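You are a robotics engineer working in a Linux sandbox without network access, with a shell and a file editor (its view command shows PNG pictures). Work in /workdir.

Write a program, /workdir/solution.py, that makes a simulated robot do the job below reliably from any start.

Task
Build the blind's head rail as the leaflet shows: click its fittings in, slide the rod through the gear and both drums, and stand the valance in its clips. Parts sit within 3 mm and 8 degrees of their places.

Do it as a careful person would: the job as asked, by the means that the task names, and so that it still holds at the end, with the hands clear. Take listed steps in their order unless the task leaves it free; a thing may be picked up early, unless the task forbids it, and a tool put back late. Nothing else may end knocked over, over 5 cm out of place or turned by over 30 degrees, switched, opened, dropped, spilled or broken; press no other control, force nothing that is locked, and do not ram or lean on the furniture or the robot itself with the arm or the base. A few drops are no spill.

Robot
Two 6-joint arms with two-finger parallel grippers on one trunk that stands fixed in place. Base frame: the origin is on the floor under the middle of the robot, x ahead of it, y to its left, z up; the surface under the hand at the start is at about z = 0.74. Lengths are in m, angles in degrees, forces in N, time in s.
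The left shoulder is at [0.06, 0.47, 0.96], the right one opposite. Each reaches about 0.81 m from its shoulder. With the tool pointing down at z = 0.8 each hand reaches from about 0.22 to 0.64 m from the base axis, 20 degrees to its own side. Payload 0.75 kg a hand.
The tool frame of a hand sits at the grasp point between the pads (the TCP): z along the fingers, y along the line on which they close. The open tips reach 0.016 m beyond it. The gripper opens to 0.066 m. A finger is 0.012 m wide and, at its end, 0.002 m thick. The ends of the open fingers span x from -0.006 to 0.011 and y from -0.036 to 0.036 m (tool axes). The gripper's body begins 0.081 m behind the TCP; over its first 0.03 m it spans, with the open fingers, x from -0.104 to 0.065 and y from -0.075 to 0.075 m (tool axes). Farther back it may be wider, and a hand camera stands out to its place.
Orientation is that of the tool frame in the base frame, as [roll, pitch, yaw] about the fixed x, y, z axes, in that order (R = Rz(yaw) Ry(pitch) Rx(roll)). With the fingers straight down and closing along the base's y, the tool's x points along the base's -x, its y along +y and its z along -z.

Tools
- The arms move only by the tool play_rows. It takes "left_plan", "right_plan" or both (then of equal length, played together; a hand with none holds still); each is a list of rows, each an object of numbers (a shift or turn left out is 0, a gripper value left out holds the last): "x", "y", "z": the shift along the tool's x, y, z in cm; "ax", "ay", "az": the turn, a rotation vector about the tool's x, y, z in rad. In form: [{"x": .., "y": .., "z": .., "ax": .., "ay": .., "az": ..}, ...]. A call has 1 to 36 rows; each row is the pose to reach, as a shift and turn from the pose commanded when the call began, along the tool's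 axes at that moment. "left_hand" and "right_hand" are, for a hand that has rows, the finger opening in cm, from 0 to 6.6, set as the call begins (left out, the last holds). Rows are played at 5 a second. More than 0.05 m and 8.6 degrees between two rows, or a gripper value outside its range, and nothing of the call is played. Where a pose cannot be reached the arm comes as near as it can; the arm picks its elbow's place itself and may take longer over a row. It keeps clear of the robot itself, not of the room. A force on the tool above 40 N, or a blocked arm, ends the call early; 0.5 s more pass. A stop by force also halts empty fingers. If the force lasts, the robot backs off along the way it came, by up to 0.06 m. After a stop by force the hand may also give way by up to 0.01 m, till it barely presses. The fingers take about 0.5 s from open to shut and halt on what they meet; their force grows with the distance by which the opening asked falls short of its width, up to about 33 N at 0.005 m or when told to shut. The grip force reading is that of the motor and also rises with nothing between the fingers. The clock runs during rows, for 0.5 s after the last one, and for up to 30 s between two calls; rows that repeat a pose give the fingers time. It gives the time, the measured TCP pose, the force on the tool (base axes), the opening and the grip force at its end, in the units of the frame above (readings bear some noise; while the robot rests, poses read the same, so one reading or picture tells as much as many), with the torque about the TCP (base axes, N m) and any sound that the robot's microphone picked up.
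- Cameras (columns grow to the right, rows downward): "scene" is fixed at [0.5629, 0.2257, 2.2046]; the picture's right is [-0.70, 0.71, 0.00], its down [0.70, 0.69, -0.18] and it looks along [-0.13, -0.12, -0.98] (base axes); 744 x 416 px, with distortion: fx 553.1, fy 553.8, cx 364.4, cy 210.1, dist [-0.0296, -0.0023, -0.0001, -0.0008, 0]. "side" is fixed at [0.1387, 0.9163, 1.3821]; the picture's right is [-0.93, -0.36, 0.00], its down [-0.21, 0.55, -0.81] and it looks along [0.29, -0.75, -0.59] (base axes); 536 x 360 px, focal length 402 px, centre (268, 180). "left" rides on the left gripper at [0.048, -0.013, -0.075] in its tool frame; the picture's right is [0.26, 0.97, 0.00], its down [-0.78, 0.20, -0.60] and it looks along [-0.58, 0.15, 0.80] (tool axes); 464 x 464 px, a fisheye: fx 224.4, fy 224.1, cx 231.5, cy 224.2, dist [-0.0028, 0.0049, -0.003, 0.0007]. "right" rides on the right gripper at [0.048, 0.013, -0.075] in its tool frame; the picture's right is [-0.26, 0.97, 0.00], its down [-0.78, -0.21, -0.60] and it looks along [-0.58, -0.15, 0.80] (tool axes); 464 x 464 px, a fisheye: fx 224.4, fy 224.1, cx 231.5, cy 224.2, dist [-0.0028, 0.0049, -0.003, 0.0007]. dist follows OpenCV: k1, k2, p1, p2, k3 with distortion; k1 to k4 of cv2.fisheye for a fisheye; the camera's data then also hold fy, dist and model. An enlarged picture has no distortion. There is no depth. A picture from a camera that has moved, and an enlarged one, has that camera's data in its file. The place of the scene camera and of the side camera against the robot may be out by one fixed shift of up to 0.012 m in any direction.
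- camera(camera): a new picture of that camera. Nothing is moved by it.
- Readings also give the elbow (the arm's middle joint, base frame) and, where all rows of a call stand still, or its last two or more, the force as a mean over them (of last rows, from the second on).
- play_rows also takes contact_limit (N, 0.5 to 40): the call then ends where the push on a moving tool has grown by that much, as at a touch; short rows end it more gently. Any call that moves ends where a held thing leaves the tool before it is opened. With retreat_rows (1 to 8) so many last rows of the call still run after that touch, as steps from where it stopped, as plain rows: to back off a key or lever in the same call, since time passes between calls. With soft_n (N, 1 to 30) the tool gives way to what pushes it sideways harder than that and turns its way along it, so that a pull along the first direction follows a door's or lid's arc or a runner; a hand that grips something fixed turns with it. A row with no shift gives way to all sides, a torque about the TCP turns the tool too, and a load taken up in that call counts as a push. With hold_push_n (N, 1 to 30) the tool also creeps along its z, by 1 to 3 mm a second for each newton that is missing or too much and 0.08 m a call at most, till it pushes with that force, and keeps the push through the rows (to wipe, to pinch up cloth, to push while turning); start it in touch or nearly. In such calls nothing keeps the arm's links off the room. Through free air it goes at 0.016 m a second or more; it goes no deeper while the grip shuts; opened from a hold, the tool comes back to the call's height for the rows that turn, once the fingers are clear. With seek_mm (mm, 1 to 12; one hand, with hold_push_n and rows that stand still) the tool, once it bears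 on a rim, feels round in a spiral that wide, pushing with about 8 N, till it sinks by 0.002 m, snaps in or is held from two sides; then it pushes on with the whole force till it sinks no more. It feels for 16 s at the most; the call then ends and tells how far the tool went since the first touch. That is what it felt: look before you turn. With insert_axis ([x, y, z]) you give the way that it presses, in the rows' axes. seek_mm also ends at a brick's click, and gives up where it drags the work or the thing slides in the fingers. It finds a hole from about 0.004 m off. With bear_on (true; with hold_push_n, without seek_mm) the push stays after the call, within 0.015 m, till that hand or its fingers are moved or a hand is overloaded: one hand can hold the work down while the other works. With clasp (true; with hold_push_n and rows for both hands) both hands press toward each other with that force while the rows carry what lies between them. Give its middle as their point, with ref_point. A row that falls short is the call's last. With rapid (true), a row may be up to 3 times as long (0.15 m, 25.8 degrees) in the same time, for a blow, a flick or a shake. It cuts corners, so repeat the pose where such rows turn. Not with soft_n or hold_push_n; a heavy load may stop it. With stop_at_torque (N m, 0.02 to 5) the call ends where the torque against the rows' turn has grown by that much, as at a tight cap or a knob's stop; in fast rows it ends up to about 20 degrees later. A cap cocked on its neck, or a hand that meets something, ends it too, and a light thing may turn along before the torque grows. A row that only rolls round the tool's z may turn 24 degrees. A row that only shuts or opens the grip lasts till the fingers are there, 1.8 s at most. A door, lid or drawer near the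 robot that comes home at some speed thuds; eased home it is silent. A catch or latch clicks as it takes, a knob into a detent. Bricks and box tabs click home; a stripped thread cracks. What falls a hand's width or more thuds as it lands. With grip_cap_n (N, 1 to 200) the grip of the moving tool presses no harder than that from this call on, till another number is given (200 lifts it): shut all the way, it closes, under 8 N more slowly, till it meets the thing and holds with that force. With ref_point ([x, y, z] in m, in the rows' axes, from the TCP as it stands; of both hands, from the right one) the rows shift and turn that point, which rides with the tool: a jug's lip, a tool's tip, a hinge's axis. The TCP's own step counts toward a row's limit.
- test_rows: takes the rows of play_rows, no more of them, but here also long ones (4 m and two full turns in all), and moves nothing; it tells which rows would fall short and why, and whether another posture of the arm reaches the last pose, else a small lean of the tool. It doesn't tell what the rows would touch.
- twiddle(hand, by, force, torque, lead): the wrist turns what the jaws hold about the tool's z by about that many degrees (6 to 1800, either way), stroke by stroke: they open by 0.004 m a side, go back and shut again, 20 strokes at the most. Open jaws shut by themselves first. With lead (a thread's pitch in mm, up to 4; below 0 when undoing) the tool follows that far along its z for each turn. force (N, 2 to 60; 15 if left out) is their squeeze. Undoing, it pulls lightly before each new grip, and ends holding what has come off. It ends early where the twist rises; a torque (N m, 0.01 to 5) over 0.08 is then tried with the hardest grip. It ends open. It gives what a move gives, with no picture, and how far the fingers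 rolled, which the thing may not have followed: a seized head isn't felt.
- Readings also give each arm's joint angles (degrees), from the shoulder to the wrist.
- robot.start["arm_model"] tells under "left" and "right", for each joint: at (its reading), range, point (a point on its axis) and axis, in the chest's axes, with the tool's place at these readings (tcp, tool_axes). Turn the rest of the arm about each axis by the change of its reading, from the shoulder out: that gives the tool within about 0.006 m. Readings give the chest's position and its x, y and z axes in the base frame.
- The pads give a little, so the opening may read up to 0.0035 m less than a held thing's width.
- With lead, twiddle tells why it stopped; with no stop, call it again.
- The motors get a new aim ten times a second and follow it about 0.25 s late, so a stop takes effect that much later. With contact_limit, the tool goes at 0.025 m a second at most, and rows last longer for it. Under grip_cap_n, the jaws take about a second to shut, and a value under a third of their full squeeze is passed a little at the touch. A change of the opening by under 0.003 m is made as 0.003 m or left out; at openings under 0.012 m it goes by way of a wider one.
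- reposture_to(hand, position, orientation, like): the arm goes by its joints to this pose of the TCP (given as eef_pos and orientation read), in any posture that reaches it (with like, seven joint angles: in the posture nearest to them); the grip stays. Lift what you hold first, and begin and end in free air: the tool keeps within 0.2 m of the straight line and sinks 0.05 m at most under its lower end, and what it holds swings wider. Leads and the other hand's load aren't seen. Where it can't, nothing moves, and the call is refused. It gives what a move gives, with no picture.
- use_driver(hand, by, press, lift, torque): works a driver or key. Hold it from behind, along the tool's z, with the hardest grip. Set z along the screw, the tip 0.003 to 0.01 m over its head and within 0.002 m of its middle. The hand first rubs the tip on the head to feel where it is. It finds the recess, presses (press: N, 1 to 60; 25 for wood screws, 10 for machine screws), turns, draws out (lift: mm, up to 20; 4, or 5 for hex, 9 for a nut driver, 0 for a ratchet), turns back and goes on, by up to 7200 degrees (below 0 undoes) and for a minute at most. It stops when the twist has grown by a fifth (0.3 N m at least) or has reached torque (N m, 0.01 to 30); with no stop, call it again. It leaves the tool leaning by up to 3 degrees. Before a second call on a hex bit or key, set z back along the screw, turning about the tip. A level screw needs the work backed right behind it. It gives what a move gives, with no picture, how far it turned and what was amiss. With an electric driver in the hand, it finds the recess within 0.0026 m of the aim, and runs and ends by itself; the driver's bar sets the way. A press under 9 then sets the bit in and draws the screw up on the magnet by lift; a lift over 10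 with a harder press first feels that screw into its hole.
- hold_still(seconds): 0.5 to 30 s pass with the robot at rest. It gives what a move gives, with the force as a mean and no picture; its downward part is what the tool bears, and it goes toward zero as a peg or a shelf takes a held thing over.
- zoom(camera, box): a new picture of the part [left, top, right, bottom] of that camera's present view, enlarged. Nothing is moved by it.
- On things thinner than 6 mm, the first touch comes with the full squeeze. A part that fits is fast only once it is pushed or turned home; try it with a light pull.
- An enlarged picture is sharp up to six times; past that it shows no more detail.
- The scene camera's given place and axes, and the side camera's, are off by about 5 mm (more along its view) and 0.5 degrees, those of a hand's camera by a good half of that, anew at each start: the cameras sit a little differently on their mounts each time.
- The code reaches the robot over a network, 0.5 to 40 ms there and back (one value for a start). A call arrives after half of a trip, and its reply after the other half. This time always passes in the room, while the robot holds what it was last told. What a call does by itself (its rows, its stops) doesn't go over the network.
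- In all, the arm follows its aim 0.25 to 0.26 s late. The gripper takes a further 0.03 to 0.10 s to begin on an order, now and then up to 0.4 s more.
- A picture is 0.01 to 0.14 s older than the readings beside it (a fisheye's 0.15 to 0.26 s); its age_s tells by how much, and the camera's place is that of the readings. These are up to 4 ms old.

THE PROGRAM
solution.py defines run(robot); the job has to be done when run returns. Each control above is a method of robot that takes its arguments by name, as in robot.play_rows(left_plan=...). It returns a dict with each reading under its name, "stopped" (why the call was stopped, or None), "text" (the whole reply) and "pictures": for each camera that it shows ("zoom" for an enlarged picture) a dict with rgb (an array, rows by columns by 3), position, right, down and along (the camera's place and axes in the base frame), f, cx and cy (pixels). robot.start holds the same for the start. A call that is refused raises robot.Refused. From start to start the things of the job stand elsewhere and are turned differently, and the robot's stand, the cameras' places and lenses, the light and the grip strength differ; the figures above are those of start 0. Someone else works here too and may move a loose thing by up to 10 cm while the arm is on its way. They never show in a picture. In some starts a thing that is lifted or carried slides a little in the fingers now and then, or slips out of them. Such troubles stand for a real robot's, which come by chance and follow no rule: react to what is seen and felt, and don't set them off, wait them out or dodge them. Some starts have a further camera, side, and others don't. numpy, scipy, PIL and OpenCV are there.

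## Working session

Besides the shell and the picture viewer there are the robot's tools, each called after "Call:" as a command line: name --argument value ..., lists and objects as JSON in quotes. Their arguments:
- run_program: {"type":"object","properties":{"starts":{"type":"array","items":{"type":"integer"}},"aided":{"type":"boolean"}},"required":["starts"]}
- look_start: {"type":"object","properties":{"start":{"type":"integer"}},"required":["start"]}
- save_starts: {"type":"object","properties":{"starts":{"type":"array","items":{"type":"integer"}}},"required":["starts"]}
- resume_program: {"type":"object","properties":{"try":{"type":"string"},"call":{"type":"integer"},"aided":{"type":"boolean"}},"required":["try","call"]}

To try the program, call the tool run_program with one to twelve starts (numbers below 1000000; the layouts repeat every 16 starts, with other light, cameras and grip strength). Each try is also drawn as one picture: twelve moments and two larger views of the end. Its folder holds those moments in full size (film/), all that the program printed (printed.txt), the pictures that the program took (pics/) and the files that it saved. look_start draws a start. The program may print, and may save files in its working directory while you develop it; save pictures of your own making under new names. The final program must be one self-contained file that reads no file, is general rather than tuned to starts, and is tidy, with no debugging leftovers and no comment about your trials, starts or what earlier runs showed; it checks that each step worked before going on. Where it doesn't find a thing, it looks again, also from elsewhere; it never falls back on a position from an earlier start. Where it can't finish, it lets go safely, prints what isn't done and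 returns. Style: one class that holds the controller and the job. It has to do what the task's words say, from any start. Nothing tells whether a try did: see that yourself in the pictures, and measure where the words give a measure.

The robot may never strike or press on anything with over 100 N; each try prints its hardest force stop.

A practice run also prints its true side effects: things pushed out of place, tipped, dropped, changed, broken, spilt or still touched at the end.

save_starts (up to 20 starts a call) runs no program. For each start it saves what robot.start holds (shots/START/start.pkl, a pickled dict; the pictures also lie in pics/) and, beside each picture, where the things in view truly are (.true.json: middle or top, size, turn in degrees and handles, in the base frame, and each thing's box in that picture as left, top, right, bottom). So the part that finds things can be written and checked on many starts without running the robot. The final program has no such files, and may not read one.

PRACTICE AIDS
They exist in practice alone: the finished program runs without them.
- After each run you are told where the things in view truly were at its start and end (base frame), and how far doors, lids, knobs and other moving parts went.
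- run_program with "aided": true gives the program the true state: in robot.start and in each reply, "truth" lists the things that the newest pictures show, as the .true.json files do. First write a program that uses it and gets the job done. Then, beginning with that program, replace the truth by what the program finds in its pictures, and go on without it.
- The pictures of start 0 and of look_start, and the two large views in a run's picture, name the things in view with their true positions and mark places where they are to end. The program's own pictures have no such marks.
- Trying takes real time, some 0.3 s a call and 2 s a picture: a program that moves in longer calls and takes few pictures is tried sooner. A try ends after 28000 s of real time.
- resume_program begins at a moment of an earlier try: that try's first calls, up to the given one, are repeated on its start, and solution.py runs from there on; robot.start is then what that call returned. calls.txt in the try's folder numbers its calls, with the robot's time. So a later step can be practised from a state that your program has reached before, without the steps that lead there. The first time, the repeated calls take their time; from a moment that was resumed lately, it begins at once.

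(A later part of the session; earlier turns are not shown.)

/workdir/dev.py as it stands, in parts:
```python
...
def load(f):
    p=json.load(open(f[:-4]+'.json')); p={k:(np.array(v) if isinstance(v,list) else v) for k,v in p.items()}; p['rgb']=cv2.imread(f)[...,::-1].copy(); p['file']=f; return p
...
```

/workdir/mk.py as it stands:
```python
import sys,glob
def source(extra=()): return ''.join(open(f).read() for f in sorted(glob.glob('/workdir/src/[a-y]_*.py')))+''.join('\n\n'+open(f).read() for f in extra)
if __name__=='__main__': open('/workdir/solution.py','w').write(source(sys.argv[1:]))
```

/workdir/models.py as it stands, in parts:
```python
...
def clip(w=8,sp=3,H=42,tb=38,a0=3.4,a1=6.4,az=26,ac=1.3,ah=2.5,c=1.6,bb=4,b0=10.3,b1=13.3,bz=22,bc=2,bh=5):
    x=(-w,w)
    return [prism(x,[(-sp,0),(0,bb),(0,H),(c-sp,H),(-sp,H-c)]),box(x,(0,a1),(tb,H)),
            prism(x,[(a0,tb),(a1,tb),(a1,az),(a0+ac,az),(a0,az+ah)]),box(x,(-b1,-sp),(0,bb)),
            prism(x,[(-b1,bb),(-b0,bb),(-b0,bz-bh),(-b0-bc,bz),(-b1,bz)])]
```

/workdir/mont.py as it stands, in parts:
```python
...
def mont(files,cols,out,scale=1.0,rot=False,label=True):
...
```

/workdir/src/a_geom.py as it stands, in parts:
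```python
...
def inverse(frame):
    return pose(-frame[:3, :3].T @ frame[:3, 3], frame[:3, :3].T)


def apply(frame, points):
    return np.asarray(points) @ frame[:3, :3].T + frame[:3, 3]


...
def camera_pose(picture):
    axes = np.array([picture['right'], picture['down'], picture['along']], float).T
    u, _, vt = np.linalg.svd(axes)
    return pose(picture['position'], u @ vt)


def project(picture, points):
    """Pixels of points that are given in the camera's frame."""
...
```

```bash
cd /workdir; cat models.py; cat t6.py | head -80; cat e1.py | head -40; cat truth.py mont.py; cat cal2.py; cat rect.py stitch.py
```

```text
from cal import *
import inspect
def defaults(f): return {k:float(v.default) for k,v in inspect.signature(f).parameters.items()}
def gear(bx=13,by=25,bz=8,sx=11,sy0=10.5,sy1=23,sz=28.5,R=13,cz=20.5,cx=13):
    P=[box((-bx,bx),(-by,by),(0,bz)),barrel([(-cx,R),(cx,R)],0,cz)]
    for s in (1,-1):
        P.append(box((-sx,sx),(s*sy0,s*sy1),(bz,sz)))
    return P
def lock(bx=16,by=25,bz=8,p0=12,p1=16,py=20.5,H=32,ry=8,rz=24,rr=5):
    P=[box((-bx,bx),(-by,by),(0,bz))]
    for s in (1,-1): P+=[box((s*p0,s*p1),(-py,py),(bz,H)),barrel([(-p0,rr),(p0,rr)],s*ry,rz,16)]
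    return P
def cradle(bx=20,by=25,bz=3,x0=15,x1=20,y0=7.5,y1=21,H=35,cy=11,cz=27,sz=11):
    P=[box((-bx,bx),(-by,by),(0,bz))]
    for s in (1,-1):
        P.append(box((s*x0,s*x1),(-y0,y0),(bz,sz)))
        for t in (1,-1): P.append(mirrored(prism((x0,x1),[(y0,bz),(y1,bz),(y1,H),(cy,H),(y0,cz)]),s,t))
    return P
def drum(L=20,r=6.5,b=13,R=12.5,c=1.5,cr=11):
    return [barrel([(-L,r),(L,r)]),barrel([(-b,cr),(c-b,R),(b-c,R),(b,cr)])]
def cover(px=21,py=22,z0=8,z1=10.5,hx=5,hy=15,H=20,t0=15,t1=20,ty=9,tb=7):
    P=[box((-px,px),(-py,py),(z0,z1)),box((-hx,hx),(-hy,hy),(z1,H))]
    for s in (1,-1): P.append(prism((s*t0,s*t1),[(-ty,z0),(ty,z0),(-tb,0),(tb,0)]))
    return P
def plate(t=5.5,w=25.5,H=37):
    return [box((-t,t),(-w,w),(0,H))]
def clip(w=8,sp=3,H=42,tb=38,a0=3.4,a1=6.4,az=26,ac=1.3,ah=2.5,c=1.6,bb=4,b0=10.3,b1=13.3,bz=22,bc=2,bh=5):
    x=(-w,w)
    return [prism(x,[(-sp,0),(0,bb),(0,H),(c-sp,H),(-sp,H-c)]),box(x,(0,a1),(tb,H)),
            prism(x,[(a0,tb),(a1,tb),(a1,az),(a0+ac,az),(a0,az+ah)]),box(x,(-b1,-sp),(0,bb)),
            prism(x,[(-b1,bb),(-b0,bb),(-b0,bz-bh),(-b0-bc,bz),(-b1,bz)])]
from cal2 import *
def finger(zt=16,tx0=-3.5,tx1=8.5,tt=0.8,x1=20,z1=-38,lean=12,y1o=20.5,x0=-24,z0=-40,cx=21,cz=-52,cr=9,yo=25,x2=-28,g=0.0):
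    yi=lambda z:g+lean/100*(zt-z)
    ys=lambda z:g+tt+(y1o-tt)*(zt-z)/(zt-z1)
    tip=box((tx0,tx1),(g,g+tt),(zt,))
    front=[(x1,yi(z1),z1),(x1,ys(z1),z1)]; back=[(x0,yi(z0),z0),(x0,ys(z0),z0)]
    a=np.arange(24)*np.pi/12
    bump=np.array([(cx+cr*np.sin(t),y,cz+cr*np.cos(t)) for t in a for y in (yi(cz+cr*np.cos(t)),yo)])
    base=np.array([(x,y,z) for x,z in ((x0,z0),(x1,z1),(x2,-56),(cx,-56)) for y in (yi(z),min(ys(z),yo))])
    return [np.vstack([tip,front,back]),bump,base]
def hand(w,**p):
    F=finger(**p); return [f+[0,w/2,0] for f in F]+[mirrored(f+[0,w/2,0],1,-1) for f in F]
def toolpose(r,h): return pose(r[h+'_eef_pos'],Rotation.from_euler('xyz',r[h+'_orientation'],degrees=True).as_matrix())
if __name__=='__main__':
    st,log=pickle.load(open('runs/009_start0/log.pkl','rb'))
    par=defaults(finger)
    V=[]
    for r,p,z in log[6:]:
        z['wd']=2
        for pic in (p,z): V.append((pic,inverse(camera_pose(pic))@toolpose(r,'left'),(round(r['left_grip_width']/MM,1),)))
    G=[dict(views=V,prior=spread6(2.5,0.3),x=np.zeros(6))]
    for i in range(16):
        s=pickle.load(open(f'shots/{i}/start.pkl','rb'))
        for h in ('left','right'):
            pic=s['pictures'][h]; G.append(dict(views=[(pic,inverse(camera_pose(pic))@toolpose(s,h),(66.0,))],prior=spread6(2,0.3),x=np.zeros(6)))
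    calibrate2(hand,par,G[:1],[k for k in par if k not in('zt','tx0')],widths=(8,6,4,3,2,1.5,1,1))
    print(G[0]['x'][:3]/MM,G[0]['x'][3:]/DEG)
    body=solid(hand(66,**par))
    for g in G[1:]:
        pic,T,_=g['views'][0]; f=fit_edges(pic,[(body,T)],1,spread6(2.5,0.4)); g['x']=np.kron(np.eye(2),T[:3,:3].T)@gap(f.frames[0],T)
    calibrate2(hand,par,G,None,widths=(2,1.5,1,1,1,1))
    Xs=np.array([g['x'] for g in G]); print(Xs[0,:3]/MM,Xs[:,:3].mean(0)/MM,Xs[:,:3].std(0)/MM,Xs[:,3:].mean(0)/DEG,Xs[:,3:].std(0)/DEG)
    out=[overlay(p,[(solid(hand(*a,**par)),T@nudge(np.eye(4),g['x']))],scale=1.3,gamma=0.5) for g,k in ((G[0],0),(G[0],6),(G[0],3),(G[0],11),(G[4],0),(G[9],0)) for p,T,a in [g['views'][k]]]
    mont(out,3,'v/m.png',1); pickle.dump(par,open('finger.pkl','wb'))
from dev import *
def railm():
    P=[box((-222,222),(-28.5,28.5),(0,1.9)),box((-222,222),(26.1,28.5),(0,39.8)),box((-222,222),(-28.5,-26.1),(0,39.8))]
    for x in (-220.6,-205.2,-187.2,-157.1,-121.8,-77.7,77.7,121.8,150.1,186.3,205.2,220.6): P.append(box((x-1,x+1),(-15.1,15.1),(1.9,7.5)))
    for x in (-139,0,139):
        for s in (-1,1): P.append(box((x+s*10.9-1.5,x+s*10.9+1.5),(-28.5,-26.1),(39.8,42.5)))
    return solid(P,0.3,1.5)
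def toolpose(r,h): return pose(r[h+'_eef_pos'],Rotation.from_euler('xyz',r[h+'_orientation'],degrees=True).as_matrix())
if __name__=='__main__':
    body=railm(); data={}
    for s in (1,3,9,20):
        st,log=pickle.load(open(f'runs/010_start{s}/log.pkl','rb'))
        t=[t for t in st['truth'] if t['name']=='head rail'][0]
        Tw=pose([*t['centre'][:2],0.74])@turn(Z,t['yaw'])
        rows=[]
        for kind,h,last,pic,cmd in log:
            ch=Chain(st['arm_model'][h],st['chest position'])
            T=inverse(camera_pose(pic))@Tw
            S=np.zeros((6,6)); tcp=apply(inverse(camera_pose(pic)),last[h+'_eef_pos'])
            S[:3,:3]=np.eye(3)*6*MM; S[3:,3:]=np.eye(3)*2.5*DEG; S[:3,3:]=-cross_matrix(T[:3,3]-tcp)*2.5*DEG
            f=fit_edges(pic,[(body,T)],1,S)
            if f is None: continue
            f2=fit_edges(pic,[(body,f.frames[0])],1,S,False)
            Tt=toolpose(last,h); q=ch.joints(last[h+'_joint angles']); W=np.array([1/0.05e-3]*3+[1/(0.04*DEG)]*3); J=ch.rates(q,Tt[:3,3])*W[:,None]; q=q+np.linalg.solve(J.T@J+np.eye(6)/(0.04*DEG)**2,J.T@(W*gap(Tt,ch.forward(q)[0])))
            rows.append(dict(kind=kind,h=h,q=q,qr=ch.joints(last[h+'_joint angles']),Tt=Tt,mount=inverse(Tt)@camera_pose(pic),T=f2.frames[0],info=f2.information,found=f2.found[0],cmd=pose(*cmd),stopped=last['stopped'],F=last.get(h+'_mean force'),M=last[h+'_wrist_torque']))
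        data[s]=(st['arm_model'],st['chest position'],Tw,rows)
        print(s,t['yaw'],ch.hand,ch.upper,ch.fore,ch.kink/DEG,ch.shoulder)
        print(np.abs(np.array([r['q']-r['qr'] for r in rows])).max(0)/DEG)
    pickle.dump(data,open('kin.pkl','wb'))
import json,glob
def truth(i):
    T={}
    for f in glob.glob(f'shots/{i}/pics/*.true.json'):
        for t in json.load(open(f))['things']: T[(t['name'],tuple(t['centre']))]=t
    return [T[k] for k in sorted(T)]
import sys,cv2,numpy as np,glob
def mont(files,cols,out,scale=1.0,rot=False,label=True):
    ims=[]
    for f in files:
        im=cv2.imread(f) if isinstance(f,str) else f
        if rot: im=cv2.rotate(im,cv2.ROTATE_180)
        if scale!=1: im=cv2.resize(im,None,fx=scale,fy=scale,interpolation=cv2.INTER_CUBIC if scale>1 else cv2.INTER_AREA)
        im=im.copy()
        if label and isinstance(f,str): cv2.putText(im,f.split('/')[-1][:-4],(3,14),0,0.5,(0,255,255),1)
        ims.append(im)
    H=max(i.shape[0] for i in ims); W=max(i.shape[1] for i in ims)
    rows=(len(ims)+cols-1)//cols
    g=np.zeros((rows*H,cols*W,3),np.uint8)
    for k,i in enumerate(ims): g[k//cols*H:k//cols*H+i.shape[0],k%cols*W:k%cols*W+i.shape[1]]=i
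    cv2.imwrite(out,g)
if __name__=='__main__':
    mont(sys.argv[4:],int(sys.argv[1]),'v/m.png',float(sys.argv[2]),sys.argv[3]=='r')
from models import *
def calibrate2(build,par,groups,free=None,widths=(6,4,3,2,1.5,1,1,1),sig=3.0,spacing=1.0,fillet=0.0,occl=None):
    """groups: list of dict(views=[(pic,T_cam_body0,args)],prior=6x6 spread in body frame, x=np.zeros(6))"""
    free=free or list(par); p0=dict(par)
    for wd in widths:
        H=np.eye(len(free))/sig**2; g=np.array([p0[k]-par[k] for k in free])/sig**2; cache={}; keep=[]; sc=[]
        for G in groups:
            P=np.linalg.inv(G['prior']@G['prior'].T); A=P.copy(); a=-P@G['x']; B=np.zeros((6,len(free)))
            for pic,T0,args,*rest in G['views']:
                if args not in cache:
                    c0=np.vstack(build(*args,**par))*MM
                    cache[args]=(solid(build(*args,**par),fillet,spacing),[(np.vstack(build(*args,**{**par,k:par[k]+0.01}))*MM-c0)/0.01 for k in free])
                body,dC=cache[args]; T=T0@nudge(np.eye(4),G['x']); prepare(pic)
                e=edge_samples(pic,[(body,T)]+(rest[0] if rest else []),0,2.5,600)
                if len(e.points)<5: continue
                px,nr,rates=edge_geometry(pic,T,e); w_=wd*G.get('zoom',1)*pic.get('wd',1)
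                off,q=edge_profiles(pic,px,nr,int(3*w_)+2); miss,sup=best_match(off,q,np.zeros(len(px)),w_)
                w=e.weight*sup/(sup+0.25)*0.3/w_**2; sc.append(np.average(sup,weights=e.weight))
                en=body.ends[e.index]; pt=body.part[e.index]
                Jp=np.stack([(((d[en[:,0]]*(1-pt)+d[en[:,1]]*pt)@T[:3,:3].T)*rates[:,:3]).sum(1) for d in dC],1)
                J=rates@np.kron(np.eye(2),T0[:3,:3])
                A+=J.T@(J*w[:,None]); a+=J.T@(w*miss); B+=J.T@(Jp*w[:,None]); H+=Jp.T@(Jp*w[:,None]); g+=Jp.T@(w*miss)
            Ai=np.linalg.inv(A); H-=B.T@Ai@B; g-=B.T@Ai@a; keep.append((Ai,a,B))
        d=np.linalg.solve(H,g)
        for k,x in zip(free,d): par[k]+=x
        for G,(Ai,a,B) in zip(groups,keep): G['x']=G['x']+Ai@(a-B@d)
    sd=np.sqrt(np.diag(np.linalg.inv(H)))
    print(' '.join(f'{k}={par[k]:.2f}±{s:.2f}' for k,s in zip(free,sd)),'\n found',np.array(sc))
from stitch import *
def rectify(pics,O,ex,ey,xr,yr,res):
    xs=np.arange(xr[0],xr[1],res); ys=np.arange(yr[1],yr[0],-res)
    X,Y=np.meshgrid(xs,ys); P=np.array(O)+X[...,None]*np.array(ex)+Y[...,None]*np.array(ey)
    acc=np.zeros(X.shape+(3,),np.float32); ws=np.zeros(X.shape,np.float32)
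    for p in pics:
        uv=project(p,P).astype(np.float32); h,w=p['rgb'].shape[:2]
        wt=np.clip(np.minimum(np.minimum(uv[...,0],w-1-uv[...,0]),np.minimum(uv[...,1],h-1-uv[...,1])),0,None)**3
        acc+=cv2.remap(p['rgb'],uv[...,0],uv[...,1],cv2.INTER_CUBIC)*wt[...,None]; ws+=wt
    im=(acc/(ws[...,None]+1e-9)).clip(0,255).astype(np.uint8)
    return im,xs,ys
def grid(im,xs,ys,step=0.01,lab=2):
    res=xs[1]-xs[0]
    for k in range(int(np.ceil(xs[0]/step)),int(xs[-1]/step)+1):
        u=int(round((k*step-xs[0])/res)); cv2.line(im,(u,0),(u,8),(0,255,255),1); cv2.line(im,(u,im.shape[0]-8),(u,im.shape[0]),(0,255,255),1)
        if k%lab==0: cv2.putText(im,str(int(round(k*step*1000))),(u-12,22),0,0.4,(0,255,255),1)
    for k in range(int(np.ceil(ys[-1]/step)),int(ys[0]/step)+1):
        v=int(round((ys[0]-k*step)/res)); cv2.line(im,(0,v),(8,v),(0,255,255),1)
        if k%lab==0: cv2.putText(im,str(int(round(k*step*1000))),(10,v+4),0,0.4,(0,255,255),1)
    return im
import sys,glob,json,cv2,numpy as np
from lib0 import *
def load(f):
    p=json.load(open(f[:-4]+'.json')); p={k:(np.array(v) if isinstance(v,list) else v) for k,v in p.items()}; p['rgb']=cv2.imread(f); return p
def stitch(files,along,down,f,W,H):
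    along=np.array(along,float); along/=np.linalg.norm(along); down=np.array(down,float); down-=along*(down@along); down/=np.linalg.norm(down); right=np.cross(down,along)
    u,v=np.meshgrid(np.arange(W)-W/2,np.arange(H)-H/2); D=along+u[...,None]/f*right+v[...,None]/f*down
    acc=np.zeros((H,W,3),np.float32); ws=np.zeros((H,W),np.float32)
    for fn in files:
        p=load(fn); uv=project(p,p['position']+D).astype(np.float32); h,w=p['rgb'].shape[:2]
        wt=np.clip(np.minimum(np.minimum(uv[...,0],w-1-uv[...,0]),np.minimum(uv[...,1],h-1-uv[...,1])),0,None)**3*(D@p['along']>0)
        acc+=cv2.remap(p['rgb'],uv[...,0],uv[...,1],cv2.INTER_CUBIC)*wt[...,None]; ws+=wt
    return (acc/(ws[...,None]+1e-9)).clip(0,255).astype(np.uint8)
```

Call:
run_program --starts '[24,25,26,27,28,29,30,31]' --aided true

```text
start 24: the program ran to its end; ended at 71 s after 37 calls; force stops 0; side effects: none; picture: runs/017_start24/film.png
truly, at the start (base frame, m): head rail middle [0.463, 0.103, 0.761], turned -90.0 degrees; ladder drum middle [0.444, 0.382, 0.753], turned -131.0 degrees; ladder drum middle [0.412, 0.485, 0.753], turned 130.0 degrees; tilt rod middle [0.567, 0.121, 0.759], turned -80.0 degrees; valance middle [0.61, 0.129, 0.772], turned -80.0 degrees; tilt gear middle [0.312, 0.611, 0.753], turned -89.0 degrees; cord lock middle [0.49, -0.298, 0.756], turned 83.0 degrees; drum cradle middle [0.525, 0.405, 0.757], turned 169.0 degrees; drum cover middle [0.634, -0.209, 0.75], turned 102.0 degrees; end plate middle [0.392, -0.07, 0.745], turned 6.0 degrees; drum cradle middle [0.331, 0.463, 0.757], turned 17.0 degrees; drum cover middle [0.431, -0.203, 0.75], turned 72.0 degrees; end plate middle [0.276, -0.299, 0.745], turned 165.0 degrees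; valance clip middle [0.26, 0.19, 0.748], turned -176.0 degrees; valance clip middle [0.384, 0.188, 0.754], turned 18.0 degrees; valance clip middle [0.269, 0.285, 0.748], turned 123.0 degrees
truly, at the end (base frame, m): head rail middle [0.463, 0.103, 0.761], turned -90.0 degrees; ladder drum middle [0.444, 0.382, 0.753], turned -131.0 degrees; ladder drum middle [0.412, 0.485, 0.753], turned 130.0 degrees; tilt rod middle [0.567, 0.121, 0.759], turned -80.0 degrees; valance middle [0.61, 0.129, 0.772], turned -80.0 degrees; tilt gear middle [0.312, 0.611, 0.753], turned -89.0 degrees; cord lock middle [0.49, -0.298, 0.756], turned 83.0 degrees; drum cradle middle [0.525, 0.405, 0.757], turned 169.0 degrees; drum cover middle [0.634, -0.209, 0.75], turned 102.0 degrees; end plate middle [0.392, -0.07, 0.745], turned 6.0 degrees; drum cradle middle [0.331, 0.463, 0.757], turned 17.0 degrees; drum cover middle [0.431, -0.203, 0.75], turned 72.0 degrees; end plate middle [0.276, -0.299, 0.745], turned 165.0 degrees; valance clip middle [0.26, 0.19, 0.748], turned -176.0 degrees; valance clip middle [0.384, 0.188, 0.754], turned 18.0 degrees; valance clip middle [0.269, 0.285, 0.748], turned 123.0 degrees

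start 25: the program ran to its end; ended at 69 s after 34 calls; force stops 0; side effects: none; picture: runs/017_start25/film.png
truly, at the start (base frame, m): head rail middle [0.42, 0.11, 0.761], turned -90.0 degrees; ladder drum middle [0.217, 0.189, 0.753], turned -3.0 degrees; ladder drum middle [0.347, 0.081, 0.753], turned 128.0 degrees; tilt rod middle [0.497, 0.158, 0.759], turned -89.0 degrees; valance middle [0.54, 0.158, 0.772], turned -89.0 degrees; tilt gear middle [0.276, 0.386, 0.753], turned 0.0 degrees; cord lock middle [0.302, -0.23, 0.756], turned -47.0 degrees; drum cradle middle [0.389, 0.41, 0.757], turned 128.0 degrees; drum cover middle [0.31, -0.02, 0.75], turned 84.0 degrees; end plate middle [0.456, -0.314, 0.745], turned 157.0 degrees; drum cradle middle [0.572, 0.424, 0.757], turned -93.0 degrees; drum cover middle [0.438, -0.202, 0.75], turned -175.0 degrees; end plate middle [0.499, -0.135, 0.745], turned 8.0 degrees; valance clip middle [0.316, 0.28, 0.752], turned -15.0 degrees; valance clip middle [0.217, -0.025, 0.748], turned 172.0 degrees; valance clip middle [0.332, -0.113, 0.748], turned -150.0 degrees
truly, at the end (base frame, m): head rail middle [0.42, 0.11, 0.761], turned -90.0 degrees; ladder drum middle [0.217, 0.189, 0.753], turned -3.0 degrees; ladder drum middle [0.347, 0.081, 0.753], turned 128.0 degrees; tilt rod middle [0.497, 0.158, 0.759], turned -89.0 degrees; valance middle [0.54, 0.158, 0.772], turned -89.0 degrees; tilt gear middle [0.276, 0.386, 0.753], turned 0.0 degrees; cord lock middle [0.302, -0.23, 0.756], turned -47.0 degrees; drum cradle middle [0.389, 0.41, 0.757], turned 128.0 degrees; drum cover middle [0.31, -0.02, 0.75], turned 84.0 degrees; end plate middle [0.456, -0.314, 0.745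], turned 157.0 degrees; drum cradle middle [0.572, 0.424, 0.757], turned -93.0 degrees; drum cover middle [0.438, -0.202, 0.75], turned -175.0 degrees; end plate middle [0.499, -0.135, 0.745], turned 8.0 degrees; valance clip middle [0.316, 0.28, 0.752], turned -15.0 degrees; valance clip middle [0.217, -0.025, 0.748], turned 172.0 degrees; valance clip middle [0.332, -0.113, 0.748], turned -150.0 degrees

start 26: the program ran to its end; ended at 70 s after 38 calls; force stops 0; side effects: none; picture: runs/017_start26/film.png
truly, at the start (base frame, m): head rail middle [0.532, 0.064, 0.761], turned -91.0 degrees; ladder drum middle [0.338, 0.43, 0.753], turned -56.0 degrees; ladder drum middle [0.462, 0.119, 0.753], turned 122.0 degrees; tilt rod middle [0.592, 0.11, 0.759], turned -90.0 degrees; valance middle [0.635, 0.11, 0.772], turned -90.0 degrees; tilt gear middle [0.507, 0.632, 0.753], turned 46.0 degrees; cord lock middle [0.425, -0.017, 0.756], turned -142.0 degrees; drum cradle middle [0.408, 0.377, 0.757], turned -22.0 degrees; drum cover middle [0.427, -0.179, 0.75], turned 18.0 degrees; end plate middle [0.339, -0.235, 0.745], turned -136.0 degrees; drum cradle middle [0.508, 0.415, 0.757], turned 117.0 degrees; drum cover middle [0.648, -0.185, 0.75], turned 170.0 degrees; end plate middle [0.344, -0.112, 0.745], turned 37.0 degrees; valance clip middle [0.687, 0.195, 0.748], turned -71.0 degrees; valance clip middle [0.324, 0.221, 0.748], turned 131.0 degrees; valance clip middle [0.317, 0.177, 0.748], turned -125.0 degrees
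truly, at the end (base frame, m): head rail middle [0.532, 0.064, 0.761], turned -91.0 degrees; ladder drum middle [0.338, 0.43, 0.753], turned -56.0 degrees; ladder drum middle [0.462, 0.119, 0.753], turned 122.0 degrees; tilt rod middle [0.592, 0.11, 0.759], turned -90.0 degrees; valance middle [0.635, 0.11, 0.772], turned -90.0 degrees; tilt gear middle [0.507, 0.632, 0.753], turned 46.0 degrees; cord lock middle [0.425, -0.017, 0.756], turned -142.0 degrees; drum cradle middle [0.408, 0.377, 0.757], turned -22.0 degrees; drum cover middle [0.427, -0.179, 0.75], turned 18.0 degrees; end plate middle [0.339, -0.235, 0.745], turned -136.0 degrees; drum cradle middle [0.508, 0.415, 0.757], turned 117.0 degrees; drum cover middle [0.648, -0.185, 0.75], turned 170.0 degrees; end plate middle [0.344, -0.112, 0.745], turned 37.0 degrees; valance clip middle [0.687, 0.195, 0.748], turned -71.0 degrees; valance clip middle [0.324, 0.221, 0.748], turned 131.0 degrees; valance clip middle [0.317, 0.177, 0.748], turned -125.0 degrees

start 27: the program ran to its end; ended at 70 s after 37 calls; force stops 0; side effects: none; picture: runs/017_start27/film.png
truly, at the start (base frame, m): head rail middle [0.52, 0.06, 0.761], turned -90.0 degrees; ladder drum middle [0.44, 0.339, 0.753], turned 110.0 degrees; ladder drum middle [0.446, 0.086, 0.753], turned 101.0 degrees; tilt rod middle [0.593, 0.115, 0.759], turned -90.0 degrees; valance middle [0.636, 0.115, 0.772], turned -90.0 degrees; tilt gear middle [0.496, 0.436, 0.753], turned -78.0 degrees; cord lock middle [0.464, -0.285, 0.756], turned 4.0 degrees; drum cradle middle [0.376, 0.33, 0.757], turned 99.0 degrees; drum cover middle [0.321, -0.085, 0.75], turned 2.0 degrees; end plate middle [0.304, 0.097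, 0.745], turned 103.0 degrees; drum cradle middle [0.405, 0.557, 0.757], turned -79.0 degrees; drum cover middle [0.416, -0.109, 0.75], turned 84.0 degrees; end plate middle [0.389, -0.261, 0.745], turned -139.0 degrees; valance clip middle [0.389, -0.162, 0.748], turned -96.0 degrees; valance clip middle [0.451, 0.255, 0.748], turned 149.0 degrees; valance clip middle [0.309, 0.03, 0.748], turned -144.0 degrees
truly, at the end (base frame, m): head rail middle [0.52, 0.06, 0.761], turned -90.0 degrees; ladder drum middle [0.44, 0.339, 0.753], turned 110.0 degrees; ladder drum middle [0.446, 0.086, 0.753], turned 101.0 degrees; tilt rod middle [0.593, 0.115, 0.759], turned -90.0 degrees; valance middle [0.636, 0.115, 0.772], turned -90.0 degrees; tilt gear middle [0.496, 0.436, 0.753], turned -78.0 degrees; cord lock middle [0.464, -0.285, 0.756], turned 4.0 degrees; drum cradle middle [0.376, 0.33, 0.757], turned 99.0 degrees; drum cover middle [0.321, -0.085, 0.75], turned 2.0 degrees; end plate middle [0.304, 0.097, 0.745], turned 103.0 degrees; drum cradle middle [0.405, 0.557, 0.757], turned -79.0 degrees; drum cover middle [0.416, -0.109, 0.75], turned 84.0 degrees; end plate middle [0.389, -0.261, 0.745], turned -139.0 degrees; valance clip middle [0.389, -0.162, 0.748], turned -96.0 degrees; valance clip middle [0.451, 0.255, 0.748], turned 149.0 degrees; valance clip middle [0.309, 0.03, 0.748], turned -144.0 degrees

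start 28: the program ran to its end; ended at 69 s after 37 calls; force stops 0; side effects: none; picture: runs/017_start28/film.png
truly, at the start (base frame, m): head rail middle [0.47, 0.16, 0.761], turned -90.0 degrees; ladder drum middle [0.265, 0.219, 0.753], turned 76.0 degrees; ladder drum middle [0.343, 0.387, 0.757], turned 104.0 degrees; tilt rod middle [0.554, 0.206, 0.759], turned -80.0 degrees; valance middle [0.597, 0.214, 0.772], turned -80.0 degrees; tilt gear middle [0.374, 0.496, 0.753], turned 97.0 degrees; cord lock middle [0.303, 0.018, 0.756], turned -82.0 degrees; drum cradle middle [0.442, 0.577, 0.757], turned 76.0 degrees; drum cover middle [0.38, -0.04, 0.75], turned 94.0 degrees; end plate middle [0.554, -0.086, 0.745], turned -126.0 degrees; drum cradle middle [0.458, 0.491, 0.757], turned 120.0 degrees; drum cover middle [0.521, -0.165, 0.75], turned -74.0 degrees; end plate middle [0.39, -0.142, 0.745], turned -131.0 degrees; valance clip middle [0.469, 0.423, 0.748], turned -113.0 degrees; valance clip middle [0.379, 0.075, 0.748], turned -107.0 degrees; valance clip middle [0.302, -0.152, 0.748], turned -74.0 degrees
truly, at the end (base frame, m): head rail middle [0.47, 0.16, 0.761], turned -90.0 degrees; ladder drum middle [0.265, 0.219, 0.753], turned 76.0 degrees; ladder drum middle [0.343, 0.387, 0.757], turned 104.0 degrees; tilt rod middle [0.554, 0.206, 0.759], turned -80.0 degrees; valance middle [0.597, 0.214, 0.772], turned -80.0 degrees; tilt gear middle [0.374, 0.496, 0.753], turned 97.0 degrees; cord lock middle [0.303, 0.018, 0.756], turned -82.0 degrees; drum cradle middle [0.442, 0.577, 0.757], turned 76.0 degrees; drum cover middle [0.38, -0.04, 0.75], turned 94.0 degrees; end plate middle [0.554, -0.086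, 0.745], turned -126.0 degrees; drum cradle middle [0.458, 0.491, 0.757], turned 120.0 degrees; drum cover middle [0.521, -0.165, 0.75], turned -74.0 degrees; end plate middle [0.39, -0.142, 0.745], turned -131.0 degrees; valance clip middle [0.469, 0.423, 0.748], turned -113.0 degrees; valance clip middle [0.379, 0.075, 0.748], turned -107.0 degrees; valance clip middle [0.302, -0.152, 0.748], turned -74.0 degrees

start 29: the program ran to its end; ended at 70 s after 36 calls; force stops 0; side effects: none; picture: runs/017_start29/film.png
truly, at the start (base frame, m): head rail middle [0.481, 0.202, 0.761], turned -90.0 degrees; ladder drum middle [0.48, 0.46, 0.753], turned 168.0 degrees; ladder drum middle [0.358, -0.089, 0.753], turned -74.0 degrees; tilt rod middle [0.549, 0.157, 0.759], turned -91.0 degrees; valance middle [0.592, 0.157, 0.772], turned -91.0 degrees; tilt gear middle [0.373, 0.591, 0.753], turned -147.0 degrees; cord lock middle [0.468, -0.114, 0.756], turned 127.0 degrees; drum cradle middle [0.368, 0.45, 0.757], turned -37.0 degrees; drum cover middle [0.412, -0.218, 0.75], turned -33.0 degrees; end plate middle [0.294, -0.161, 0.745], turned 156.0 degrees; drum cradle middle [0.554, 0.439, 0.757], turned -94.0 degrees; drum cover middle [0.258, 0.321, 0.75], turned -9.0 degrees; end plate middle [0.266, -0.01, 0.745], turned -99.0 degrees; valance clip middle [0.415, 0.32, 0.748], turned -155.0 degrees; valance clip middle [0.374, 0.152, 0.752], turned -4.0 degrees; valance clip middle [0.338, 0.013, 0.748], turned -51.0 degrees
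truly, at the end (base frame, m): head rail middle [0.481, 0.202, 0.761], turned -90.0 degrees; ladder drum middle [0.48, 0.46, 0.753], turned 168.0 degrees; ladder drum middle [0.358, -0.089, 0.753], turned -74.0 degrees; tilt rod middle [0.549, 0.157, 0.759], turned -91.0 degrees; valance middle [0.592, 0.157, 0.772], turned -91.0 degrees; tilt gear middle [0.373, 0.591, 0.753], turned -147.0 degrees; cord lock middle [0.468, -0.114, 0.756], turned 127.0 degrees; drum cradle middle [0.368, 0.45, 0.757], turned -37.0 degrees; drum cover middle [0.412, -0.218, 0.75], turned -33.0 degrees; end plate middle [0.294, -0.161, 0.745], turned 156.0 degrees; drum cradle middle [0.554, 0.439, 0.757], turned -94.0 degrees; drum cover middle [0.258, 0.321, 0.75], turned -9.0 degrees; end plate middle [0.266, -0.01, 0.745], turned -99.0 degrees; valance clip middle [0.415, 0.32, 0.748], turned -155.0 degrees; valance clip middle [0.374, 0.152, 0.752], turned -4.0 degrees; valance clip middle [0.338, 0.013, 0.748], turned -51.0 degrees

start 30: the program ran to its end; ended at 69 s after 37 calls; force stops 0; side effects: none; picture: runs/017_start30/film.png
truly, at the start (base frame, m): head rail middle [0.42, 0.11, 0.761], turned -90.0 degrees; ladder drum middle [0.516, 0.386, 0.753], turned 114.0 degrees; ladder drum middle [0.215, 0.399, 0.753], turned -115.0 degrees; tilt rod middle [0.501, 0.128, 0.759], turned -96.0 degrees; valance middle [0.544, 0.123, 0.772], turned -96.0 degrees; tilt gear middle [0.297, 0.513, 0.753], turned 85.0 degrees; cord lock middle [0.583, -0.172, 0.756], turned -78.0 degrees; drum cradle middle [0.285, 0.424, 0.757], turned -67.0 degrees; drum cover middle [0.436, -0.269, 0.75], turned -78.0 degrees; end plate middle [0.505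, -0.324, 0.745], turned -153.0 degrees; drum cradle middle [0.391, 0.378, 0.757], turned 19.0 degrees; drum cover middle [0.293, -0.307, 0.75], turned -166.0 degrees; end plate middle [0.283, -0.199, 0.745], turned -172.0 degrees; valance clip middle [0.214, 0.3, 0.748], turned -133.0 degrees; valance clip middle [0.359, 0.089, 0.748], turned -64.0 degrees; valance clip middle [0.31, -0.136, 0.748], turned 65.0 degrees
truly, at the end (base frame, m): head rail middle [0.42, 0.11, 0.761], turned -90.0 degrees; ladder drum middle [0.516, 0.386, 0.753], turned 114.0 degrees; ladder drum middle [0.215, 0.399, 0.753], turned -115.0 degrees; tilt rod middle [0.501, 0.128, 0.759], turned -96.0 degrees; valance middle [0.544, 0.123, 0.772], turned -96.0 degrees; tilt gear middle [0.297, 0.513, 0.753], turned 85.0 degrees; cord lock middle [0.583, -0.172, 0.756], turned -78.0 degrees; drum cradle middle [0.285, 0.424, 0.757], turned -67.0 degrees; drum cover middle [0.436, -0.269, 0.75], turned -78.0 degrees; end plate middle [0.505, -0.324, 0.745], turned -153.0 degrees; drum cradle middle [0.391, 0.378, 0.757], turned 19.0 degrees; drum cover middle [0.293, -0.307, 0.75], turned -166.0 degrees; end plate middle [0.283, -0.199, 0.745], turned -172.0 degrees; valance clip middle [0.214, 0.3, 0.748], turned -133.0 degrees; valance clip middle [0.359, 0.089, 0.748], turned -64.0 degrees; valance clip middle [0.31, -0.136, 0.748], turned 65.0 degrees

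start 31: the program ran to its end; ended at 69 s after 36 calls; force stops 0; side effects: none; picture: runs/017_start31/film.png
truly, at the start (base frame, m): head rail middle [0.425, 0.131, 0.761], turned -90.0 degrees; ladder drum middle [0.278, 0.01, 0.753], turned -136.0 degrees; ladder drum middle [0.205, 0.35, 0.753], turned -94.0 degrees; tilt rod middle [0.505, 0.243, 0.759], turned -84.0 degrees; valance middle [0.548, 0.248, 0.772], turned -84.0 degrees; tilt gear middle [0.262, 0.453, 0.753], turned 147.0 degrees; cord lock middle [0.33, -0.036, 0.756], turned -103.0 degrees; drum cradle middle [0.241, 0.583, 0.757], turned 118.0 degrees; drum cover middle [0.245, -0.118, 0.75], turned 102.0 degrees; end plate middle [0.34, -0.125, 0.745], turned 166.0 degrees; drum cradle middle [0.372, 0.676, 0.757], turned 81.0 degrees; drum cover middle [0.563, -0.266, 0.75], turned 53.0 degrees; end plate middle [0.321, -0.207, 0.745], turned -78.0 degrees; valance clip middle [0.443, 0.522, 0.748], turned 127.0 degrees; valance clip middle [0.354, 0.349, 0.748], turned -103.0 degrees; valance clip middle [0.356, 0.231, 0.748], turned 10.0 degrees
truly, at the end (base frame, m): head rail middle [0.425, 0.131, 0.761], turned -90.0 degrees; ladder drum middle [0.278, 0.01, 0.753], turned -136.0 degrees; ladder drum middle [0.205, 0.35, 0.753], turned -94.0 degrees; tilt rod middle [0.505, 0.243, 0.759], turned -84.0 degrees; valance middle [0.548, 0.248, 0.772], turned -84.0 degrees; tilt gear middle [0.262, 0.453, 0.753], turned 147.0 degrees; cord lock middle [0.33, -0.036, 0.756], turned -103.0 degrees; drum cradle middle [0.241, 0.583, 0.757], turned 118.0 degrees; drum cover middle [0.245, -0.118, 0.75], turned 102.0 degrees; end plate middle [0.34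, -0.125, 0.745], turned 166.0 degrees; drum cradle middle [0.372, 0.676, 0.757], turned 81.0 degrees; drum cover middle [0.563, -0.266, 0.75], turned 53.0 degrees; end plate middle [0.321, -0.207, 0.745], turned -78.0 degrees; valance clip middle [0.443, 0.522, 0.748], turned 127.0 degrees; valance clip middle [0.354, 0.349, 0.748], turned -103.0 degrees; valance clip middle [0.356, 0.231, 0.748], turned 10.0 degrees
```

```bash
cd /workdir; cat > f1.py <<'EOF'
from dev import *
def LOG(s):
    return pickle.load(open(glob.glob(f'runs/01[67]_start{s}/log.pkl')[0],'rb'))
def topdown(L,res=0.0008,z=0.745,xr=(0.12,0.85),yr=(-0.42,0.8)):
    xs=np.arange(xr[1],xr[0],-res); ys=np.arange(yr[1],yr[0],-res)
    Yg,Xg=np.meshgrid(ys,xs); P=np.stack([Xg,Yg,np.full_like(Xg,z)],-1)
    acc=np.zeros(Xg.shape+(3,),np.float32); ws=np.zeros(Xg.shape,np.float32)
    for p,wt0 in [(L['scene'],1e-6)]+[(t,1) for t in L['tiles']]:
        uv=project(p,apply(inverse(camera_pose(p)),P)).astype(np.float32); h,w=p['rgb'].shape[:2]
        wt=wt0*np.clip(np.minimum(np.minimum(uv[...,0],w-1-uv[...,0]),np.minimum(uv[...,1],h-1-uv[...,1])),0,30)
        acc+=cv2.remap(p['rgb'],uv[...,0],uv[...,1],cv2.INTER_LINEAR)*wt[...,None]; ws+=wt
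    return (acc/(ws[...,None]+1e-12)).clip(0,255).astype(np.uint8),xs,ys
if __name__=='__main__':
    for s in range(16,32):
        L=LOG(s); im,xs,ys=topdown(L); cv2.imwrite(f'v/top{s}.png',im[...,::-1]); print(s,len(L['tiles']),L['tiles'][0]['rgb'].shape,L['scene']['position'],L['scene']['along'],'side' in L['start']['pictures'])
EOF
python3 f1.py
```

```text
16 8 (417, 744, 3) [ 0.26 -0.12  1.83] [ 0.15  0.15 -0.98] True
17 8 (417, 744, 3) [0.1  0.26 1.92] [ 0.11 -0.13 -0.98] True
18 6 (417, 744, 3) [0.25 0.2  1.84] [ 0.13 -0.   -0.99] True
19 9 (417, 744, 3) [0.09 0.08 1.84] [ 0.2   0.03 -0.98] True
20 8 (417, 744, 3) [ 0.13 -0.2   2.06] [ 0.22  0.21 -0.95] True
21 8 (417, 744, 3) [0.06 0.17 1.84] [ 0.33 -0.04 -0.94] True
22 6 (417, 744, 3) [0.3  0.17 1.85] [ 0.11  0.   -0.99] True
23 7 (417, 744, 3) [-0.17  0.41  2.11] [ 0.41 -0.14 -0.9 ] True
24 8 (417, 744, 3) [0.44 0.23 1.92] [ 0.   -0.14 -0.99] True
25 5 (417, 744, 3) [0.68 0.04 1.76] [-0.31 -0.04 -0.95] True
26 9 (417, 744, 3) [0.71 0.27 1.84] [-0.32 -0.1  -0.94] True
27 8 (417, 744, 3) [0.32 0.25 1.83] [ 0.05 -0.24 -0.97] True
28 8 (417, 744, 3) [0.1  0.25 2.13] [ 0.28 -0.1  -0.96] True
29 7 (417, 744, 3) [0.21 0.23 1.82] [ 0.12 -0.1  -0.99] True
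30 8 (417, 744, 3) [0.42 0.3  1.85] [-0.04 -0.24 -0.97] True
31 7 (417, 744, 3) [-0.11 -0.07  2.18] [ 0.3   0.13 -0.95] True
```

View /workdir/v/top16.png

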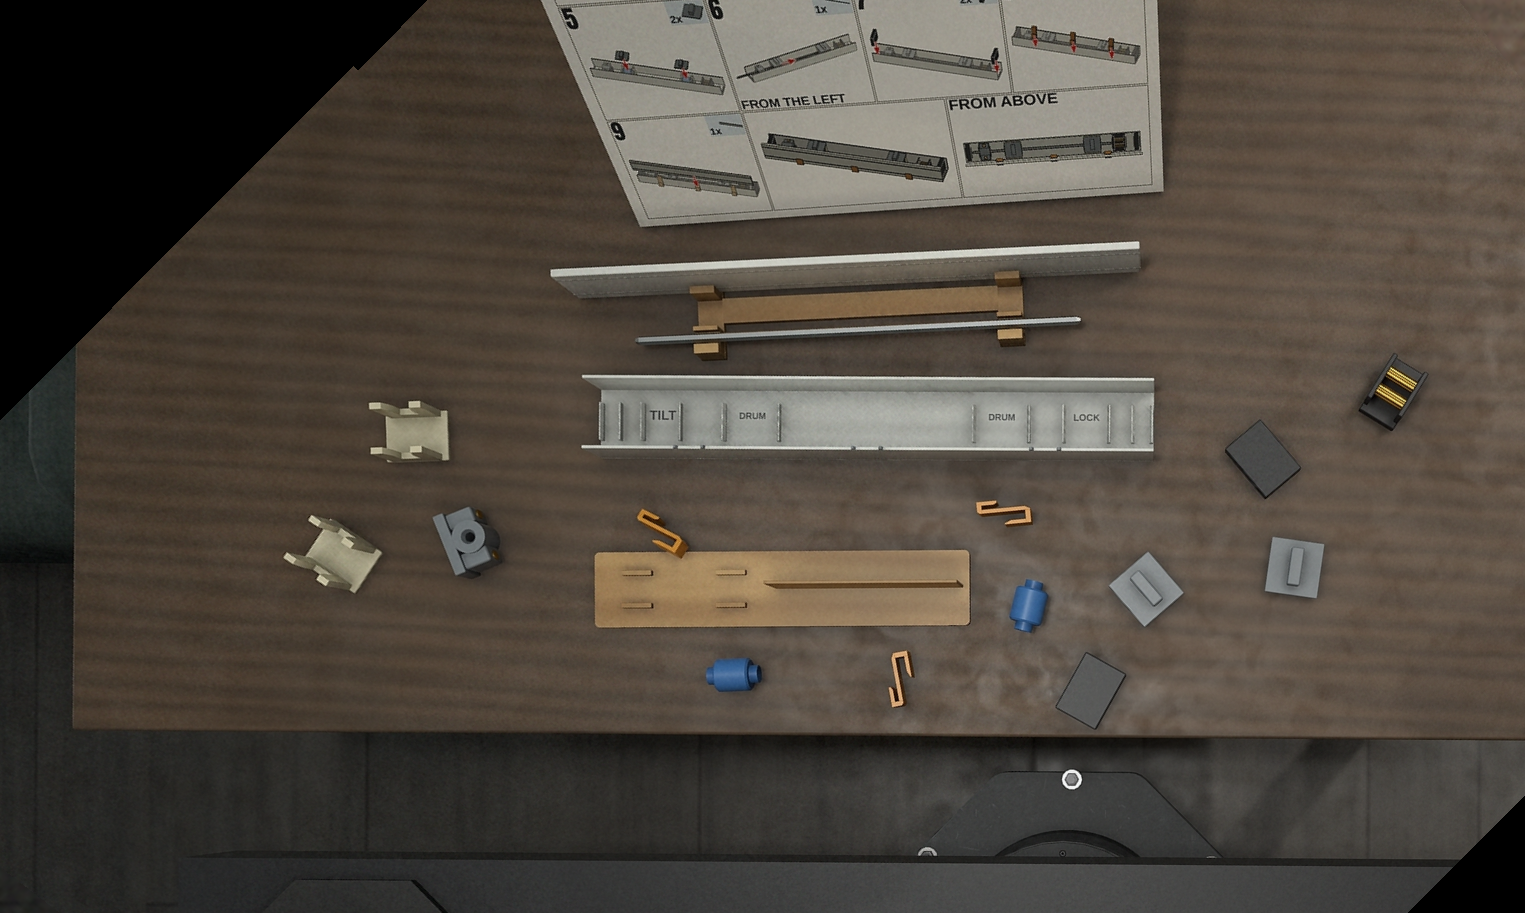

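```bash
cd /workdir; python3 -c "
from mont import mont
mont([f'v/top{s}.png' for s in range(17,23)],2,'v/m.png',0.62)
mont([f'v/top{s}.png' for s in range(23,32)],3,'v/m2.png',0.43)"
```

```text
(no output)
```

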